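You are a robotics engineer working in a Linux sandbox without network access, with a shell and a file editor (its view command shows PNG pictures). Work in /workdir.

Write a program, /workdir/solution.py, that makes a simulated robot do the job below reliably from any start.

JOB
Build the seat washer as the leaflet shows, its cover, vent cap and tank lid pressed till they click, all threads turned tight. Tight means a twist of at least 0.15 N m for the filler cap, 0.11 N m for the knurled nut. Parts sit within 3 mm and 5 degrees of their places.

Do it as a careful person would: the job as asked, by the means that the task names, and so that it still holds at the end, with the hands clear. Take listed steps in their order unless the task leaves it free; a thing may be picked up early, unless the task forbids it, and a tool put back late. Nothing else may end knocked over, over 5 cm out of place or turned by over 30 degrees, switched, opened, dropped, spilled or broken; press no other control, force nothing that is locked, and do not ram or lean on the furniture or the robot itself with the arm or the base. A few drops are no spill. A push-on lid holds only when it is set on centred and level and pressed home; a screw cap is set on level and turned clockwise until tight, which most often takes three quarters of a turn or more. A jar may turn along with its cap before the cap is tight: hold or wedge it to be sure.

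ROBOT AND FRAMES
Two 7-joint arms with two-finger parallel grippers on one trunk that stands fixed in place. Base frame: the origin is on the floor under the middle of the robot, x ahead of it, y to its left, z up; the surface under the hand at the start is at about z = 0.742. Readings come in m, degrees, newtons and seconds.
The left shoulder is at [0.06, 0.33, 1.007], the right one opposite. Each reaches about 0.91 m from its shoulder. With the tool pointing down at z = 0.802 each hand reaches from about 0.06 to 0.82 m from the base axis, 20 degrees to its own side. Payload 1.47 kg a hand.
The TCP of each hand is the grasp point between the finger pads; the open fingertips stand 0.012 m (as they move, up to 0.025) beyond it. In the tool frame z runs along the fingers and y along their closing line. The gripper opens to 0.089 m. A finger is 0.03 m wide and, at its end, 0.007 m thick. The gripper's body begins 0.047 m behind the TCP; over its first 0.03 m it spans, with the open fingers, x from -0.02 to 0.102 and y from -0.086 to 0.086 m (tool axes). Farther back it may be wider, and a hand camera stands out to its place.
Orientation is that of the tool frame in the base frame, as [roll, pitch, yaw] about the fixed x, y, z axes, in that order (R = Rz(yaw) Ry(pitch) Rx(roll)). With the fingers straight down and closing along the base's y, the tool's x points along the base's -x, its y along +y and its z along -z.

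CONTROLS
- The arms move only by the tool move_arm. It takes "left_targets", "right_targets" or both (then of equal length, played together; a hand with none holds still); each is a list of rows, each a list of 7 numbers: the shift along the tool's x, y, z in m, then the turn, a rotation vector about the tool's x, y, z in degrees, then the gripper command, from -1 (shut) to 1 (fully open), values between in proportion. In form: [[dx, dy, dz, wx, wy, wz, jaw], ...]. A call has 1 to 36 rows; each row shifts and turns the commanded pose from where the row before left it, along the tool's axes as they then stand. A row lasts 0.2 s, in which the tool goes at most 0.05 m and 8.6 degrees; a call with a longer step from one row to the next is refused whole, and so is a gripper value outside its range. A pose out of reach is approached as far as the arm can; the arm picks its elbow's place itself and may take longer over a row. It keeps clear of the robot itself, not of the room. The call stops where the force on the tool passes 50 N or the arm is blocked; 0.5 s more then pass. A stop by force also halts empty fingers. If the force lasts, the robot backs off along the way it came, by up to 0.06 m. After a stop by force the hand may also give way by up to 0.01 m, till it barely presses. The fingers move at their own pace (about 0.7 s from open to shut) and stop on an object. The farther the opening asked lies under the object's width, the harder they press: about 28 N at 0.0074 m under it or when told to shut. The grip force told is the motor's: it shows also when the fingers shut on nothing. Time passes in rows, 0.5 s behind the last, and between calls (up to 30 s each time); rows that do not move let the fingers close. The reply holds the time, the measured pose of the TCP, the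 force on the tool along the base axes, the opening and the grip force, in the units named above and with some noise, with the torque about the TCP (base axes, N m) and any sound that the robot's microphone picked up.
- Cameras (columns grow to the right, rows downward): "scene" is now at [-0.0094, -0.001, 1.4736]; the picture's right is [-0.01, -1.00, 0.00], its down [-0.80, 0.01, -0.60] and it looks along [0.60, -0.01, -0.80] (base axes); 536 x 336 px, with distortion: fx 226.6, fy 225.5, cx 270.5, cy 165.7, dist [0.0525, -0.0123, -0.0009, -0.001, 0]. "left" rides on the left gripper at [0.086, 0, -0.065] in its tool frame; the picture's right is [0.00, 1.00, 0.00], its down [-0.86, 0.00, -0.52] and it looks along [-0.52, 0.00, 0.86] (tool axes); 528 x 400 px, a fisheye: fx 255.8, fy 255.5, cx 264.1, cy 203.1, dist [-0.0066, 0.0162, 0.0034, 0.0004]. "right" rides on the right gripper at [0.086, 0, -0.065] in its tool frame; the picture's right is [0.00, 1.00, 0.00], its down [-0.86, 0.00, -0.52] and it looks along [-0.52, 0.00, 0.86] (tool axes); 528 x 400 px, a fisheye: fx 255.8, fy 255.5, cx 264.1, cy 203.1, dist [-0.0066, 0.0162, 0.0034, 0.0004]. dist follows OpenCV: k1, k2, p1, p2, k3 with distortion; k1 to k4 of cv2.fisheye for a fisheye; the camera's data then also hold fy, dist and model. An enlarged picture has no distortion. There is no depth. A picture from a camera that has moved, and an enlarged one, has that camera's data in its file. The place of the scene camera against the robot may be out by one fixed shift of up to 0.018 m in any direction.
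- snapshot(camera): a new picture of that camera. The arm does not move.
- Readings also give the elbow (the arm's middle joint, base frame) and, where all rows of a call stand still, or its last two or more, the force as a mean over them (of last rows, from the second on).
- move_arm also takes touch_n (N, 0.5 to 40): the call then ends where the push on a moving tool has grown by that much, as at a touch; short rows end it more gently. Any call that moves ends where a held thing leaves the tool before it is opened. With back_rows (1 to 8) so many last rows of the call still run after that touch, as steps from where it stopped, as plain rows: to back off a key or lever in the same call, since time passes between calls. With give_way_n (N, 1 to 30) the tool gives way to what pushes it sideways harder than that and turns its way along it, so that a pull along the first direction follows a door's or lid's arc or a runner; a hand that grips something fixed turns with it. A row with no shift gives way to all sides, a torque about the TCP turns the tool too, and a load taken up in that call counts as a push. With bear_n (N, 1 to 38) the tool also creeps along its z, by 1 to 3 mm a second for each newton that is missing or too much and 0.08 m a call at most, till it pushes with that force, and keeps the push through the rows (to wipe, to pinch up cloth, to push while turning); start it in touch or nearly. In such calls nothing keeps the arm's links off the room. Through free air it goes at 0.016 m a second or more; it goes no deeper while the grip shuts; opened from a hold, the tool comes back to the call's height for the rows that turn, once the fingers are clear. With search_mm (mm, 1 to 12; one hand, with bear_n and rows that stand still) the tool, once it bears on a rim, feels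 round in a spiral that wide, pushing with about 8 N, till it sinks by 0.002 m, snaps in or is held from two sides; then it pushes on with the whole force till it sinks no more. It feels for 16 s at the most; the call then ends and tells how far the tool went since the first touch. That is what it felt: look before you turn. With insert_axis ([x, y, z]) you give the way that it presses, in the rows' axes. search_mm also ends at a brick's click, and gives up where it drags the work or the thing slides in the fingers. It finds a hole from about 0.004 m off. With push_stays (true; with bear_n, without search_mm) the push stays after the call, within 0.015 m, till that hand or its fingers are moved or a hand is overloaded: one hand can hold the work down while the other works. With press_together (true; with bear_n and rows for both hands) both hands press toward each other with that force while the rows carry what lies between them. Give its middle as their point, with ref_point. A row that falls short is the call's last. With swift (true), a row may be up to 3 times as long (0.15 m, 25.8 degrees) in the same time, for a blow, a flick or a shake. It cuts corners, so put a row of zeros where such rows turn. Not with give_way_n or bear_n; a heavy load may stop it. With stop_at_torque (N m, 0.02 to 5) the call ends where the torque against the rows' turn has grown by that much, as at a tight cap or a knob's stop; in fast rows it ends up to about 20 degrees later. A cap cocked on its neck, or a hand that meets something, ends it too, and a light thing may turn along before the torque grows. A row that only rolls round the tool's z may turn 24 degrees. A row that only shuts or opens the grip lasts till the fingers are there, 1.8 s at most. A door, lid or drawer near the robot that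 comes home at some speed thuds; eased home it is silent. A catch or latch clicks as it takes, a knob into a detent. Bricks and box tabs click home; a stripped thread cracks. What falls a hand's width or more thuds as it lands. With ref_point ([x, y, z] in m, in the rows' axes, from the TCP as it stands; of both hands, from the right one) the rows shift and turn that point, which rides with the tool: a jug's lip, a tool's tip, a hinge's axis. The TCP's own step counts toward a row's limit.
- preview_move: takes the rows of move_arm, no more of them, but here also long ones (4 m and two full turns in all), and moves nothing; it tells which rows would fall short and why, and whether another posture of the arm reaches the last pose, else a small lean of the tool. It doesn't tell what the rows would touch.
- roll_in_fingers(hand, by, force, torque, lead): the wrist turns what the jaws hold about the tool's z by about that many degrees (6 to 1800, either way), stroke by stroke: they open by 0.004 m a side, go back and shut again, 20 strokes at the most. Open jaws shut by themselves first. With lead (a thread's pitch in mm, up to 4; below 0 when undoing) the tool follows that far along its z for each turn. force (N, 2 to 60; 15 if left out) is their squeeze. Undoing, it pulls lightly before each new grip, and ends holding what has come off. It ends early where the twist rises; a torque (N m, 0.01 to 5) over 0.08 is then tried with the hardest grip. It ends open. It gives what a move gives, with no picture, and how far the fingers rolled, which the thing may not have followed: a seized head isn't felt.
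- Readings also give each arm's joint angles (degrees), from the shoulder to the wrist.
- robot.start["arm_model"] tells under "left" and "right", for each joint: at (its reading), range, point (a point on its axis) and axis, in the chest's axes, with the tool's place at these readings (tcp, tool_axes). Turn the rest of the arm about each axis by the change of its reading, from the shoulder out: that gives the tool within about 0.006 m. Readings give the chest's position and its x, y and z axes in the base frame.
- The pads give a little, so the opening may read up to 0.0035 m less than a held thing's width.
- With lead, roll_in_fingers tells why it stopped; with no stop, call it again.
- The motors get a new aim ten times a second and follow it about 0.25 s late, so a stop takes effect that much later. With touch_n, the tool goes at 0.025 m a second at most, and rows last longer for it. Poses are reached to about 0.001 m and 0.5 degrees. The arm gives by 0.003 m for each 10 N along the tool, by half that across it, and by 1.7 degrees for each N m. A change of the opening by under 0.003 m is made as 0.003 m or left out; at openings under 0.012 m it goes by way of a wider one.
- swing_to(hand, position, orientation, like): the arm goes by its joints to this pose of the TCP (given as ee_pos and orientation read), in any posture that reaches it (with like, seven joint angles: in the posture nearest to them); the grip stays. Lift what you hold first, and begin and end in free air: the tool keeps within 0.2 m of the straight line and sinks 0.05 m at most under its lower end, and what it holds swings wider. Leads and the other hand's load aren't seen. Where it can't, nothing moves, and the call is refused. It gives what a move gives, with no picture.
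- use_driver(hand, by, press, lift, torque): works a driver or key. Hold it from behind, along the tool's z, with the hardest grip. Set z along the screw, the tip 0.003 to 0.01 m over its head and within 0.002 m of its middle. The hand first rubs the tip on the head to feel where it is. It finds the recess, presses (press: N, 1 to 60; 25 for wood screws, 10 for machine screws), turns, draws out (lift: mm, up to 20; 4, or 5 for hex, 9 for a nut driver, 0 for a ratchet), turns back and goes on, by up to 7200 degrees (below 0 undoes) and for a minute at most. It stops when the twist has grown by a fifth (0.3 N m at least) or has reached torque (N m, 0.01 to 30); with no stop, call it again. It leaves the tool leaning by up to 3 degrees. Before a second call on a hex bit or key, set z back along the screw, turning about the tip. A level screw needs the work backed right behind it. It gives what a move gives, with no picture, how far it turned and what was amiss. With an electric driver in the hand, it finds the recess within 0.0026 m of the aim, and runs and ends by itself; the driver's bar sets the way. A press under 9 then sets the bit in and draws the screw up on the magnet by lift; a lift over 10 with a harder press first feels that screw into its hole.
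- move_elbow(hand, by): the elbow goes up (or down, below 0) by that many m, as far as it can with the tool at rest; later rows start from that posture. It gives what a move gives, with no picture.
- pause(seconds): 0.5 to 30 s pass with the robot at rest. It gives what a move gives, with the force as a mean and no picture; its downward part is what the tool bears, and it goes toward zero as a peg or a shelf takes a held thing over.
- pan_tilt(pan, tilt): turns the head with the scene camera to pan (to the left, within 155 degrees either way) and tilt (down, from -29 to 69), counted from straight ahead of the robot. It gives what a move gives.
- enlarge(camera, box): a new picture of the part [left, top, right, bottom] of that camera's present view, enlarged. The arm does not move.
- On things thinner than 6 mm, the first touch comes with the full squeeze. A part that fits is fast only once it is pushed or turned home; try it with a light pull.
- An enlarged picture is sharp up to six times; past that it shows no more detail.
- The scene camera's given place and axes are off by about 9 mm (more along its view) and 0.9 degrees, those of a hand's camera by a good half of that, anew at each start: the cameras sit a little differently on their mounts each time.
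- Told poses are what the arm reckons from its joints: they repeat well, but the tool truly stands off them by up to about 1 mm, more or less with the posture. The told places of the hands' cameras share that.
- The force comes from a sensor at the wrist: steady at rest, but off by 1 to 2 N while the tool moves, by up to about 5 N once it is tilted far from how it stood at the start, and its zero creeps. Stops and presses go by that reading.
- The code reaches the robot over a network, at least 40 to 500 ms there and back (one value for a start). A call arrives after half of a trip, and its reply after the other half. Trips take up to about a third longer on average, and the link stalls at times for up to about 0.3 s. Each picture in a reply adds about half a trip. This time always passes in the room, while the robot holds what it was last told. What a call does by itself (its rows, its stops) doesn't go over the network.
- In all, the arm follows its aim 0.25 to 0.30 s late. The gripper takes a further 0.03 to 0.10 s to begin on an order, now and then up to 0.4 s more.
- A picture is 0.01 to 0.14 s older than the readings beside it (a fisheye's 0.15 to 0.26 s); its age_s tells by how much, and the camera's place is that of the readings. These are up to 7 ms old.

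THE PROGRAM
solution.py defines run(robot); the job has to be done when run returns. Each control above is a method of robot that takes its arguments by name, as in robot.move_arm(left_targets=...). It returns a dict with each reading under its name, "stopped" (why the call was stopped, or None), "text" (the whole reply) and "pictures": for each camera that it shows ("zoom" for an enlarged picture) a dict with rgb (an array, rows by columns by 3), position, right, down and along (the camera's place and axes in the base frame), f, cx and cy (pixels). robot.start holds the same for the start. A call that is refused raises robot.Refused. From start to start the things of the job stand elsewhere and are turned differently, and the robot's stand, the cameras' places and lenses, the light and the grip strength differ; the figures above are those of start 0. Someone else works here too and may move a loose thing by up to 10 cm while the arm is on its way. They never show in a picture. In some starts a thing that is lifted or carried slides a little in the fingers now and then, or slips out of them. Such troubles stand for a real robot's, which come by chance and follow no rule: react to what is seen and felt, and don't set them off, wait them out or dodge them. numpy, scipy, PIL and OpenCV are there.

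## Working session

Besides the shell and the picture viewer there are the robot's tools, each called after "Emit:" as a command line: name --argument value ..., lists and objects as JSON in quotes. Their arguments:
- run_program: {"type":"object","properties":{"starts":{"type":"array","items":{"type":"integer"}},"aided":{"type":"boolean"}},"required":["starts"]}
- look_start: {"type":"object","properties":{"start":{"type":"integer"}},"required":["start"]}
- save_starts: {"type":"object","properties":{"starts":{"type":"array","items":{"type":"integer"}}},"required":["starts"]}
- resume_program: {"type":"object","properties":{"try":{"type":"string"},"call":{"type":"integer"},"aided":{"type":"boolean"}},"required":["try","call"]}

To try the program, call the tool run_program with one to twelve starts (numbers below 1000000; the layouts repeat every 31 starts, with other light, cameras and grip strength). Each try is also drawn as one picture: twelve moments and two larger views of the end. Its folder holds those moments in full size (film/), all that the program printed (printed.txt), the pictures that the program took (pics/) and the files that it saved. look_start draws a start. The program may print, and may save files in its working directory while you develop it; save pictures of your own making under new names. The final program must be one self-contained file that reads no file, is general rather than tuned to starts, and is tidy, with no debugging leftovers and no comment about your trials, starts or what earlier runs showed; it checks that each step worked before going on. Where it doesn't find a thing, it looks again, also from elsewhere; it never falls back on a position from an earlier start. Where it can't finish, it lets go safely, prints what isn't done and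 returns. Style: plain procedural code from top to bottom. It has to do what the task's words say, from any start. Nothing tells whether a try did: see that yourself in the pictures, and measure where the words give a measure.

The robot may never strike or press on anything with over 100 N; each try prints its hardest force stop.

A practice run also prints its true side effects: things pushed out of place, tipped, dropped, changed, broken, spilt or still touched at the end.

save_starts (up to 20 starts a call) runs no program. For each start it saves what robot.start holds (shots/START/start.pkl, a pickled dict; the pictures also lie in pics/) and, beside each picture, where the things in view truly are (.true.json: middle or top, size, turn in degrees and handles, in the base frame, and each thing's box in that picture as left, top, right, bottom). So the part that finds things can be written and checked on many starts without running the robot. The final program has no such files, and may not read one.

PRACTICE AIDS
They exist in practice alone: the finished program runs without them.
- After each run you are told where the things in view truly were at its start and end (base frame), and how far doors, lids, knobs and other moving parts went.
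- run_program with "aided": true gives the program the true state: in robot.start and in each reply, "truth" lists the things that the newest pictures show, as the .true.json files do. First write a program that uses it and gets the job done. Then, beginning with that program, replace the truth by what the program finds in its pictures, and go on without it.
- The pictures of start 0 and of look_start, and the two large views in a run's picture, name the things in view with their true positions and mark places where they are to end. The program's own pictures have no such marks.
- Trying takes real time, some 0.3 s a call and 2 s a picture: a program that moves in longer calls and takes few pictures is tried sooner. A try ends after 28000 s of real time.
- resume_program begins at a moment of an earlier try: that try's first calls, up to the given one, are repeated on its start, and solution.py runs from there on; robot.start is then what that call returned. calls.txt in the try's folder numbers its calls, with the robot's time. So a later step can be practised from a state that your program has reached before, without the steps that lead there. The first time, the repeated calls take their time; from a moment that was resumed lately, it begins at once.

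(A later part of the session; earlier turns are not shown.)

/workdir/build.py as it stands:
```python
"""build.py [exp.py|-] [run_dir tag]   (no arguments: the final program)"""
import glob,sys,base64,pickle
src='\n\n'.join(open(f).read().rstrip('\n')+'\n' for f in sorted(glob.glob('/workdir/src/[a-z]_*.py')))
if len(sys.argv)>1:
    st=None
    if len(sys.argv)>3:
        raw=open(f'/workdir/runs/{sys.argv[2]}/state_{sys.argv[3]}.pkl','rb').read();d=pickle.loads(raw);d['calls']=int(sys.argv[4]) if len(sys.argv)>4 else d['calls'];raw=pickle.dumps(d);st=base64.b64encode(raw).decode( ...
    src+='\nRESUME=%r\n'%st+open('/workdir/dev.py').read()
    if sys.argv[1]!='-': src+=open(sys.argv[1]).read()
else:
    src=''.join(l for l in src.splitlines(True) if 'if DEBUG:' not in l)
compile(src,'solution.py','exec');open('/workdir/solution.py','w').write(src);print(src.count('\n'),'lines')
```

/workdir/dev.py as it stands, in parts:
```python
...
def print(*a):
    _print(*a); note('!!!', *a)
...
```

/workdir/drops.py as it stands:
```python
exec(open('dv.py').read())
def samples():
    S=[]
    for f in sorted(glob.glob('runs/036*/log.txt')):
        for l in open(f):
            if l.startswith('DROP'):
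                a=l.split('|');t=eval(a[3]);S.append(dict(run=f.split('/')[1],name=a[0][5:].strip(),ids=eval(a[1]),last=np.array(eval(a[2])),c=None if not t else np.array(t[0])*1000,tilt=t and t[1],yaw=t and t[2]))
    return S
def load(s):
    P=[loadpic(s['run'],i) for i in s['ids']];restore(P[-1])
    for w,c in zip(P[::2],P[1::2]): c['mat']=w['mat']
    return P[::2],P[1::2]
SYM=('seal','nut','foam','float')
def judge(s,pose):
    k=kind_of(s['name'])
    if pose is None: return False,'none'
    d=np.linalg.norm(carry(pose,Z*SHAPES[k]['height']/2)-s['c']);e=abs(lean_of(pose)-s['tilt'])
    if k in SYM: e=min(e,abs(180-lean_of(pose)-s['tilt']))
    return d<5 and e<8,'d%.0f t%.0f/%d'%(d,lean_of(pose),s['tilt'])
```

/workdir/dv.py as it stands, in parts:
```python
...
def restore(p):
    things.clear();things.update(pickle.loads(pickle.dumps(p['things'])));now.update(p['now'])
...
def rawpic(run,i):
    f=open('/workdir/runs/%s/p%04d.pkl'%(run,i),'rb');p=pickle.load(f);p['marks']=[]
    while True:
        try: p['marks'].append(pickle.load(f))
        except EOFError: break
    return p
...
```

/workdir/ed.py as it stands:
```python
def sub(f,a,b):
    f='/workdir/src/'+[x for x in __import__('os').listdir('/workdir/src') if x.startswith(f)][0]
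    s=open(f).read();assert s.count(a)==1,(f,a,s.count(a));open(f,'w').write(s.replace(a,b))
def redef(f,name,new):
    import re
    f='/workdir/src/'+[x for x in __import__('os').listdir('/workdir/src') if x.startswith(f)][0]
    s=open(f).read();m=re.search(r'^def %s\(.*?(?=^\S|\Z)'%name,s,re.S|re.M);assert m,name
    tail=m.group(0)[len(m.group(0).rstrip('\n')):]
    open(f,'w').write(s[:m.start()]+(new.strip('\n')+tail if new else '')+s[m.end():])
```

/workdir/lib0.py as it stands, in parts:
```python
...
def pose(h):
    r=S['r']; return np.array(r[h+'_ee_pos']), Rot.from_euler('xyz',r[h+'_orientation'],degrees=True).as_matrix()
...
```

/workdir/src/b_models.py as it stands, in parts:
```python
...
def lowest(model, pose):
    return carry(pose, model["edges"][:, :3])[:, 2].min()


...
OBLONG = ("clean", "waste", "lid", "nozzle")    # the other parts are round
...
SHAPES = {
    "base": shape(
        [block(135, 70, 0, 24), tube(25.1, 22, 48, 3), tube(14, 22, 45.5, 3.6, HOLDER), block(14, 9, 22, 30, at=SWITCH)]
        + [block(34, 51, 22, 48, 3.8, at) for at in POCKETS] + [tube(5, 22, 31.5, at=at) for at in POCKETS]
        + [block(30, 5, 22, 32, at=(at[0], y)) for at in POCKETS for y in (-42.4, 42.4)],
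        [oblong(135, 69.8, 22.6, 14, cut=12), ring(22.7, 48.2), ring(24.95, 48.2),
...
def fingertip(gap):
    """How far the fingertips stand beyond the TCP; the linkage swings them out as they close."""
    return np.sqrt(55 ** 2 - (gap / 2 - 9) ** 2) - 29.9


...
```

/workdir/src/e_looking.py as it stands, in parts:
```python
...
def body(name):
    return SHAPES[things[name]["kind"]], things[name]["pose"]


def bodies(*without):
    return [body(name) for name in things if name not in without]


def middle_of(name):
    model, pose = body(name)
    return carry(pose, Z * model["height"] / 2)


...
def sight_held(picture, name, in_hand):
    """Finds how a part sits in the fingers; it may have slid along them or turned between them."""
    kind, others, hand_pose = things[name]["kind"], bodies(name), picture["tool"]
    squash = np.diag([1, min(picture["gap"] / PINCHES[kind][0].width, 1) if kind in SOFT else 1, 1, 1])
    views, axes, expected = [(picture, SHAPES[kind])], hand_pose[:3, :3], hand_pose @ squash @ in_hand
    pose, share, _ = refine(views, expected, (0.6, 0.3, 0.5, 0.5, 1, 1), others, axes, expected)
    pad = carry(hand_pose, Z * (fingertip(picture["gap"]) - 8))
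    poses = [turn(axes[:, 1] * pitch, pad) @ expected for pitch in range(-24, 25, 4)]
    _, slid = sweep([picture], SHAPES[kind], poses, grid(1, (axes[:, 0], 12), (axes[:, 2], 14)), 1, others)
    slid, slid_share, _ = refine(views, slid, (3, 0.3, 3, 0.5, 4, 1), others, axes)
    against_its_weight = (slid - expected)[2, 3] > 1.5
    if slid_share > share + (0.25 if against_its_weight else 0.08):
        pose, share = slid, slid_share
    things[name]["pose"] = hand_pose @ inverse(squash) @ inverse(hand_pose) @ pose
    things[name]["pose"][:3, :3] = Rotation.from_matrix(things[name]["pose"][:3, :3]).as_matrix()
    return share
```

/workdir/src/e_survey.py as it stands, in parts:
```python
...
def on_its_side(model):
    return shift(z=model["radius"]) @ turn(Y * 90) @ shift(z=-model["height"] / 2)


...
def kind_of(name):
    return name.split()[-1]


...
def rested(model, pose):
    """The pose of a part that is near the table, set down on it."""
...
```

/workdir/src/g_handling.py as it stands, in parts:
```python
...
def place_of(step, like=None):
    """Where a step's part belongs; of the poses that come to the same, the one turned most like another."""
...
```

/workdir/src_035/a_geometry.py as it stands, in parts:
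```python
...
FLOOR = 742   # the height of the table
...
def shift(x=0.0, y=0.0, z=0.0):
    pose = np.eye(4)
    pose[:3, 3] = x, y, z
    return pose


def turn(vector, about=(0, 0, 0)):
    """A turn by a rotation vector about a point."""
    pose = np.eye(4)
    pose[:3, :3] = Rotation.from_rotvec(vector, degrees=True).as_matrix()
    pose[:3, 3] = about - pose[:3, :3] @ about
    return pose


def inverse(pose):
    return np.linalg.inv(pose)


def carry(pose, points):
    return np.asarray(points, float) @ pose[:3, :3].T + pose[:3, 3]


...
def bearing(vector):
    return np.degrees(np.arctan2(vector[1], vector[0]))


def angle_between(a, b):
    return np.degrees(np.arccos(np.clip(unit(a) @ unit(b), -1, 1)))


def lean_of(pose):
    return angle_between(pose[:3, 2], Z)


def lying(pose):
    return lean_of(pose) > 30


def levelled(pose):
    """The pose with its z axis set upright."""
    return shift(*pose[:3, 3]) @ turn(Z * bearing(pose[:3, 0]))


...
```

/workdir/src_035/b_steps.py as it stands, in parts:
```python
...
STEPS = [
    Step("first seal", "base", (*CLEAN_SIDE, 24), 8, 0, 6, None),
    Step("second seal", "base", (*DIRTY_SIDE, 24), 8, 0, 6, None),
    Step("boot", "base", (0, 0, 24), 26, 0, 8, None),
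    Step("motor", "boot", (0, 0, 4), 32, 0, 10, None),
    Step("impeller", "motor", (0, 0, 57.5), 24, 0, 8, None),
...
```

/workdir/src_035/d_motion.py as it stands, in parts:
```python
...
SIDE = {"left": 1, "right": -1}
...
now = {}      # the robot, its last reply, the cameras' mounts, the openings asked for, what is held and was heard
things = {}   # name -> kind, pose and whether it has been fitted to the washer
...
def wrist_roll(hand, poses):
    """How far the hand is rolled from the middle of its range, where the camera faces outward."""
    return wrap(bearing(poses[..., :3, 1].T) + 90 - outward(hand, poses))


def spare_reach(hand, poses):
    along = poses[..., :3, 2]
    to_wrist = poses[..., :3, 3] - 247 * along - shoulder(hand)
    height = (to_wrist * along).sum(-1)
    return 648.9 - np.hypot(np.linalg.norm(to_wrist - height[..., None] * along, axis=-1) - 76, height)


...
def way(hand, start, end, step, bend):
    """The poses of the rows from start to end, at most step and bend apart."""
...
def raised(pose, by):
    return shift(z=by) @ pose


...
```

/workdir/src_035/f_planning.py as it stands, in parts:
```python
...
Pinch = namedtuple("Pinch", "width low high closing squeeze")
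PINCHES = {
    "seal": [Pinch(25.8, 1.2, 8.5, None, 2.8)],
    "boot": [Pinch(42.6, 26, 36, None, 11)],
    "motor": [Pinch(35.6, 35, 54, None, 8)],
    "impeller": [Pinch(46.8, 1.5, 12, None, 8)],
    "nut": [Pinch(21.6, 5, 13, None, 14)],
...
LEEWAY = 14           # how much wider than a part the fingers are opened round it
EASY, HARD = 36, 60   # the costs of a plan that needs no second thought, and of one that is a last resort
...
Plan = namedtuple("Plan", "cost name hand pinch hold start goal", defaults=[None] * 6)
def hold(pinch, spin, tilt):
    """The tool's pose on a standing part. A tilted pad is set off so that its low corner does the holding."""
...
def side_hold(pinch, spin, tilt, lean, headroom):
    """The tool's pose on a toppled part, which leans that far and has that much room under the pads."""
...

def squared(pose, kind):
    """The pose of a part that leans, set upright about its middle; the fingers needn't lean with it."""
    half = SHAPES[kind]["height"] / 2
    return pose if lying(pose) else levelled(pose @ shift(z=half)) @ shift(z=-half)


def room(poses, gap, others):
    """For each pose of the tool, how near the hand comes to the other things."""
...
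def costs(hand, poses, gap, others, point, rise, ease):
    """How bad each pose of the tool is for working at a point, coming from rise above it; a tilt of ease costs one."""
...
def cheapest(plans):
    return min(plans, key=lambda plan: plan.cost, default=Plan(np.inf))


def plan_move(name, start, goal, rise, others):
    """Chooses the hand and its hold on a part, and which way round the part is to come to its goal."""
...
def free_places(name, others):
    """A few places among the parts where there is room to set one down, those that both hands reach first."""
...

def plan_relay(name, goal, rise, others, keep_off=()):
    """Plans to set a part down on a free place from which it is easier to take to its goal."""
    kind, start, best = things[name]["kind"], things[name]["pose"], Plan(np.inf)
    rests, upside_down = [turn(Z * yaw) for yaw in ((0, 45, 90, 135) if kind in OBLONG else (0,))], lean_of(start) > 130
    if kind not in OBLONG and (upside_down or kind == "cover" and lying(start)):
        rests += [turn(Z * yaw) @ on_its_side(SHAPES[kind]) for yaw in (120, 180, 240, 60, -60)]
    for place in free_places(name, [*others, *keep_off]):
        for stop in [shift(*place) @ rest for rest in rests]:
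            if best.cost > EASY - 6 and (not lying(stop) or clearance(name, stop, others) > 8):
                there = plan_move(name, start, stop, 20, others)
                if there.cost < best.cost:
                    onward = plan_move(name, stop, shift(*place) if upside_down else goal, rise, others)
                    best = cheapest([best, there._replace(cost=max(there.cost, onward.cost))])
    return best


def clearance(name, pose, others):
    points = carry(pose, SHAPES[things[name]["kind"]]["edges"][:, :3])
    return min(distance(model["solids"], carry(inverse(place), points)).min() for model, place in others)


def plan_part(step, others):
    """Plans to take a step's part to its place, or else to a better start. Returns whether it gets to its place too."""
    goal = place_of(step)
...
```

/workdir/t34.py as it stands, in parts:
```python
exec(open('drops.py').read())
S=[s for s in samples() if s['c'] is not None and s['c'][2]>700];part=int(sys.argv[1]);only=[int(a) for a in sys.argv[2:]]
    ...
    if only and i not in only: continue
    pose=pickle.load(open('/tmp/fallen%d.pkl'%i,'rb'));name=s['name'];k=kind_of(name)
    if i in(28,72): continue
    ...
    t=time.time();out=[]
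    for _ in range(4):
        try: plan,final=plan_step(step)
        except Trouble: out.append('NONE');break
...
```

```bash
cd /workdir; export OMP_NUM_THREADS=1; cat > e48.py <<'E'
from ed import *
redef('f_','plan_relay','''
def plan_relay(name, goal, rise, others, keep_off=()):
    """Plans to set a part down on a free place from which it is easier to take to its goal.

    A toppled part that can't be stood up from where it lies is first laid down pointing another way.
    """
    kind, start, best = things[name]["kind"], things[name]["pose"], Plan(np.inf)
    places, model = free_places(name, [*others, *keep_off]), SHAPES[kind]
    stops = [shift(*place) @ turn(Z * yaw) for place in places for yaw in range(0, 180 if kind in OBLONG else 1, 45)]
    if lying(start):
        as_it_lies = kind in OBLONG or lean_of(start) < 130 and lowest(model, start) < FLOOR + 1
        rest = shift(*-middle_of(name)[:2], -lowest(model, start)) @ start if as_it_lies else on_its_side(model)
        stops += [shift(*place) @ turn(Z * (heading - bearing(rest[:3, 2]))) @ rest
                  for place in places for heading in (120, 180, 240, 60, -60, 0)]
    for stop in stops:
        if best.cost > EASY - 6 and (not lying(stop) or clearance(name, stop, others) > 8):
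            there = plan_move(name, start, stop, 20, others)
            if there.cost < best.cost:
                upright = levelled(shift(*carry(stop, Z * model["height"] / 2)[:2], FLOOR) @ turn(Z * bearing(stop[:3, 0])))
                onward = plan_move(name, stop, upright, 20, others) if lying(stop) else plan_move(name, stop, goal, rise, others)
                best = cheapest([best, there._replace(cost=max(there.cost, onward.cost) + 6 * lying(stop))])
    return best
''')
sub('g_','    for _ in range(4):\n        plan, final','    for _ in range(5):\n        plan, final')
E
python3 e48.py; sed -i 's/range(4)/range(5)/' t34.py; (python3 t34.py 0 > /tmp/p0.txt 2>&1 &) ; timeout 560 python3 t34.py 1 > /tmp/p1.txt 2>&1; sleep 20; sort -k2,2 -k1n /tmp/p[01].txt | grep -E 'NONE|LOOP|[4-9][0-9]>|>[1-9]'
```

```text
73 boot t88 low0 [604. 265.] 29>88 23>0 15 3s
10 cap t179 low0 [526. 308.] 30>90 17 10s
20 cap t180 low0 [731. 111.] 29>90 18 4s
62 cap t133 low25 [697. 148.] NONE 7s
82 cap t92 low0 [721. 129.] 22>92 18 1s
1 clean t108 low35 [597. 109.] NONE 14s
33 clean t93 low0 [755. 107.] NONE 10s
83 clean t90 low0 [ 847. -161.] 30>90 18 9s
16 cover t110 low30 [ 512. -132.] 23>90 20 1s
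11 float t90 low0 [ 512. -277.] 27>90 21>0 10 3s
25 float t90 low22 [ 680. -149.] NONE 13s
43 float t89 low0 [ 602. -254.] 22>89 16>0 8 3s
55 float t87 low0 [ 750. -327.] NONE 10s
26 impeller t4 low23 [692. -59.] NONE 13s
44 impeller t131 low26 [649. 107.] NONE 15s
32 lid t47 low27 [ 632. -191.] NONE 3s
63 lid t25 low29 [690. -14.] NONE 27s
14 motor t89 low0 [ 490. -118.] cover:21>0 22>89 22 25s
45 motor t89 low0 [529. 335.] 20>89 21 3s
76 motor t83 low0 [556. 105.] NONE 32s
15 nozzle t75 low0 [479. -42.] NONE 1s
42 nozzle t77 low0 [ 756. -115.] NONE 2s
5 nut t91 low0 [534. 188.] NONE 31s
66 nut t73 low0 [596. 129.] NONE 28s
51 strainer t177 low0 [531. -43.] 25>90 31 3s
75 strainer t179 low0 [708. 285.] 21>90 25 4s
2 waste t98 low0 [702.  21.] NONE 7s
56 waste t0 low48 [733. -54.] NONE 13s
```

```bash
cd /workdir; export OMP_NUM_THREADS=1; cat > t35.py <<'E'
exec(open('drops.py').read())
S=[s for s in samples() if s['c'] is not None and s['c'][2]>700]
for i in map(int,sys.argv[1:]):
    s=S[i];pose=pickle.load(open('/tmp/fallen%d.pkl'%i,'rb'));name=s['name'];k=kind_of(name)
    restore(rawpic(s['run'],s['ids'][-1]));pose=rested(SHAPES[k],pose);things[name]['pose']=pose
    step=[x for x in STEPS if x.name==name][0]
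    for d in STEPS[:STEPS.index(step)]:
        things.setdefault(d.name,dict(kind=kind_of(d.name)));things[d.name].update(pose=place_of(d),fitted=True)
    print(i,k,'axes z',pose[2,:3].round(2),'head',round(bearing(pose[:3,2])),sorted((round(clearance(name,pose,[body(n)])),n) for n in things if n!=name)[:3],len(free_places(name,bodies(name))))
    for pinch in PINCHES[k]:
        spins = np.arange(0, 360, 15) if pinch.closing is None else np.array([pinch.closing - 90, pinch.closing + 90])
        for tilt in (lean_of(pose),-lean_of(pose)):
            H=np.array([side_hold(pinch,sp,tilt,lean_of(pose),carry(pose,Z*pinch.high)[2]-lowest(SHAPES[k],pose)) for sp in spins]);P=pose@H;j=np.argmin(P[:,2,2])
            print('  ',pinch.width,'down %.2f'%P[j,2,2],'clos %.2f'%P[j,2,1],'fits %.1f'%room(raised(H,1200),pinch.width+LEEWAY,[(SHAPES[k],shift(z=1200))])[j],'room',[round(room(P,pinch.width+g,bodies(name))[j]) for g in(18,8)],'reach',[(round(spare_reach(h,P[j])),round(wrist_roll(h,P[j]))) for h in SIDE])
E
python3 t35.py 15 42 5 66 55 76 33
```

```text
15 nozzle axes z [-0.61  0.75  0.26] head 71 [(2, 'base'), (7, 'clean'), (42, 'first seal')] 6
   54.2 down -0.79 clos 0.61 fits 7.5 room [-5, -3] reach [(323, 98), (208, 4)]
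   54.2 down -0.79 clos -0.61 fits 7.5 room [-5, -3] reach [(323, -82), (208, -176)]
   16.3 down -0.65 clos -0.75 fits 7.4 room [-52, -52] reach [(-26, 117), (-4, 62)]
   16.3 down -0.65 clos 0.75 fits 7.4 room [-52, -52] reach [(-26, -63), (-4, -118)]
42 nozzle axes z [-0.76  0.61  0.22] head -121 [(1, 'base'), (13, 'waste'), (24, 'stand')] 6
   54.2 down -0.64 clos 0.76 fits 7.5 room [2, 2] reach [(-336, -99), (-111, -139)]
   54.2 down -0.64 clos -0.76 fits 7.5 room [2, 2] reach [(-336, 81), (-111, 41)]
   16.3 down -0.79 clos -0.61 fits 7.4 room [-36, -36] reach [(34, -71), (155, -135)]
   16.3 down -0.79 clos 0.61 fits 7.4 room [-36, -36] reach [(34, 109), (155, 45)]
5 nut axes z [ 1.   -0.   -0.01] head 54 [(3, 'base'), (23, 'cap'), (63, 'first seal')] 6
   21.6 down -1.00 clos -0.00 fits 7.0 room [-14, -11] reach [(227, 70), (14, 7)]
   21.6 down -1.00 clos 0.00 fits 7.0 room [-14, -11] reach [(227, -110), (14, -173)]
66 nut axes z [-0.96 -0.03  0.29] head 8 [(-1, 'base'), (62, 'first seal'), (72, 'cap')] 6
   21.6 down -1.00 clos 0.03 fits 7.0 room [-11, -10] reach [(150, 26), (8, -34)]
   21.6 down -1.00 clos -0.03 fits 7.0 room [-11, -10] reach [(150, -154), (8, 146)]
55 float axes z [-1.   -0.    0.05] head 171 [(7, 'stand'), (17, 'lid'), (57, 'nozzle')] 6
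   29.8 down -1.00 clos 0.00 fits 7.0 room [-5, -6] reach [(-218, -145), (47, 170)]
   29.8 down -1.00 clos -0.00 fits 7.0 room [-5, -6] reach [(-218, 35), (47, -10)]
76 motor axes z [-0.99 -0.    0.13] head -36 [(1, 'base'), (16, 'strainer'), (26, 'second seal')] 6
   35.6 down -1.00 clos 0.00 fits 7.0 room [-3, -4] reach [(132, -10), (50, -73)]
   35.6 down -1.00 clos -0.00 fits 7.0 room [-3, -4] reach [(132, 170), (50, 107)]
33 clean axes z [ 0.01  1.   -0.06] head 0 [(50, 'base'), (94, 'cap'), (118, 'first seal')] 6
   58.6 down -1.00 clos -0.01 fits 7.1 room [40, 40] reach [(-81, 16), (-163, -30)]
   58.6 down -1.00 clos 0.01 fits 7.1 room [40, 40] reach [(-81, -164), (-163, 150)]
   32 down -1.00 clos -0.01 fits -3.0 room [40, 40] reach [(-111, 15), (-191, -29)]
   32 down -1.00 clos 0.01 fits -3.0 room [40, 40] reach [(-111, -165), (-191, 151)]
```

```bash
cd /workdir; export OMP_NUM_THREADS=1; cat > e49.py <<'E'
from ed import *
sub('f_','"motor": [Pinch(35.6, 35, 54, None, 8)],','"motor": [Pinch(35.6, 35, 54, None, 8), Pinch(35.6, 10, 35, None, 8)],')
sub('f_','''def squared(''','''def face_hold(pinch, radius, spin, aside):
    """The tool's pose on the two faces of a round part that lies on its side."""
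    return shift(z=pinch.width / 2) @ turn(Z * spin) @ turn(X * 90) @ shift(aside, 0, min(radius - 6, 7) - fingertip(pinch.width))


def squared(''')
redef('f_','plan_move','''
def ways_to_hold(kind, start, goal):
    """Lists of holds, one for each way round a part, with their pinch, their angles and what speaks against them."""
    model, ways = SHAPES[kind], []
    for rank, pinch in enumerate(PINCHES[kind]):
        spins = np.arange(0, 360, 15) if pinch.closing is None else np.array([pinch.closing - 90, pinch.closing + 90])
        if lying(start):
            lean, headroom = lean_of(start), carry(start, Z * pinch.high)[2] - lowest(model, start)
            ways += [([side_hold(pinch, spin, sign * tilt, lean, headroom) for spin in spins], pinch, spins, 8 * rank)
                     for tilt in (lean + lean_of(goal)) / 2 + np.array([0, 15, -15, 30, -25]) for sign in (1, -1)]
        else:
            ways += [([hold(pinch, spin, tilt) for spin in spins], pinch, spins, 8 * rank) for tilt in sorted(range(-40, 41, 4), key=abs)]
    if lying(start) and lying(goal) and model["height"] < 40 and kind not in OBLONG:
        pinch, spins = Pinch(model["height"], 0, model["height"], None, 6), np.arange(0, 360, 10)
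        ways += [([face_hold(pinch, model["radius"], spin, aside) for spin in spins], pinch, spins, 12) for aside in (0, 9, -9)]
    return ways


def plan_move(name, start, goal, rise, others):
    """Chooses the hand and its hold on a part, and which way round the part is to come to its goal."""
    kind, best = things[name]["kind"], Plan(np.inf)
    start = squared(start, kind)
    ease = 25 if lying(start) else 8.5
    for holds, pinch, spins, penalty in ways_to_hold(kind, start, goal):
        holds = np.array(holds)
        if not lying(start) and 2 * (angle_between(holds[0, :3, 2], -Z) / ease) ** 2 + penalty > best.cost:
            continue
        fits = room(raised(holds, FLOOR + 500), pinch.width + LEEWAY, [(SHAPES[kind], shift(z=FLOOR + 500))]) > 1
        allowed = fits[:, None] & ((spins[:, None] - spins) % (180 if kind in OBLONG else 1) == 0)
        for hand in SIDE:
            taking = costs(hand, start @ holds, pinch.width + LEEWAY + 4, others, carry(start, Z * pinch.high), 40, ease)
            if taking.min() < best.cost:
                leaving = costs(hand, goal @ holds, pinch.width + 8, others, carry(goal, Z * rise), rise + 8, ease)
                both = np.where(allowed, taking[:, None] + leaving, np.inf) + penalty
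                first, last = np.unravel_index(both.argmin(), both.shape)
                best = cheapest([best, Plan(both.min(), name, hand, pinch, holds[first], start,
                                            goal @ holds[last] @ inverse(holds[first]))])
    return best
''')
sub('e_l','picture["gap"] / PINCHES[kind][0].width','picture["gap"] / now["held"].pinch.width')
E
python3 e49.py; L="5 66 55 76 25 44 62 15 42"; (python3 t34.py 0 $L > /tmp/p0.txt 2>&1 &) ; timeout 560 python3 t34.py 1 $L > /tmp/p1.txt 2>&1; sleep 20; sort -k2,2 -k1n /tmp/p[01].txt; cat t10.py
```

```text
62 cap t133 low25 [697. 148.] NONE 7s
25 float t90 low22 [ 680. -149.] NONE 14s
55 float t87 low0 [ 750. -327.] 38>87 15>0 9 13s
44 impeller t131 low26 [649. 107.] NONE 14s
76 motor t83 low0 [556. 105.] 32>83 21 25s
15 nozzle t75 low0 [479. -42.] NONE 1s
42 nozzle t77 low0 [ 756. -115.] NONE 1s
5 nut t91 low0 [534. 188.] NONE 39s
66 nut t73 low0 [596. 129.] NONE 25s
exec(open('dv.py').read())
S=[int(a) for a in sys.argv[1:]] or range(12)
for s in S:
    th,now['area']=pickle.load(open('/tmp/found%d.pkl'%s,'rb'));things.clear();things.update(th)
    if s==3: things['cover']['pose']=things['cover']['pose']@turn(X*180,(0,0,52))
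    out=[];t0=time.time()
    for st in STEPS:
        n=st[0];o=n.replace(' seal','')[:4]+':';big=0
        for k in range(4):
            try: p,final=plan_step(st)
            except Trouble: o+='FAIL';big=1;break
            o+='%s%.0f%s%.0f%s'%('' if p.name==n else '('+p.name+')',p.cost,p.hand[0].upper(),angle_between(p.hold[:3,2],-Z),'b'*PINCHES[things[p.name]['kind']].index(p.pinch))
            big|=p.cost>33 or not final or p.pinch!=PINCHES[things[p.name]['kind']][0] or n=='cover'
            if final:break
            things[p.name]['pose']=p.goal;o+='>'
        if big:out.append(o)
        things[n].update(pose=place_of(st),fitted=True)
    print(s,'%.0fs'%(time.time()-t0),' '.join(out),flush=True)
```

```bash
cd /workdir; export OMP_NUM_THREADS=1; sed -i "s#^S=.*#S=sys.argv[1:]#; s#found%d.pkl'%s#found_%s.pkl'%s#; /if s==3/d; s/range(4)/range(5)/" t10.py; (python3 t10.py 026_start{0,1,2,3,4,5,6,7} > /tmp/p0.txt 2>&1 &) ; python3 t10.py 026_start{8,9,10,11} 035_start1{2,3,4} 036_start15 > /tmp/p1.txt 2>&1; sleep 15; cat /tmp/p[01].txt | cut -c1-260
```

```text
026_start0 9s cove:7R0 wast:15R0b
026_start1 13s firs:29R0>29L8 seco:26L0>26R0 cove:19R60 clea:22L12b wast:25R12b nozz:19R0b>19L8
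026_start2 8s firs:36R8 cove:24R105>18R60
026_start3 18s firs:(clean)28L0>29L20>29R8 seco:27L8>27R0 cove:18R45
026_start4 9s seco:26L16>26R0 cove:17R45 clea:13L0b
026_start5 14s firs:36L8 seco:40R12 nut:12L4>12R0 cove:29R75 wast:29R16b lid:26R12b
026_start6 10s cove:19L60 nozz:32R20b>18R8
026_start7 6s seco:33R8 cove:26L75 cap:36L24
026_start8 7s cove:20R60 clea:13L0b wast:18R0b
026_start9 10s firs:29L4>27L0 impe:43L28 cove:22R75 clea:13L0b
026_start10 8s cove:7R0 clea:16L0b wast:19R0b
026_start11 10s firs:25L12>25L0 cove:18L60 clea:14L0b
035_start12 9s firs:27L0>27R0 cove:19R45 clea:10L0>10R0
035_start13 12s firs:33L12 seco:49L4>28R0 nut:42R24 cove:24R60 stra:33L16
035_start14 8s firs:36L12 cove:18L45 clea:13L0b wast:25R12b
036_start15 8s cove:17L45 clea:13L0b wast:16R0b
```

```bash
cd /workdir; python3 build.py - ; python3 -m pyflakes solution.py 2>/dev/null | head; rm -rf src_037; cp -r src src_037
```

```text
1948 lines
```

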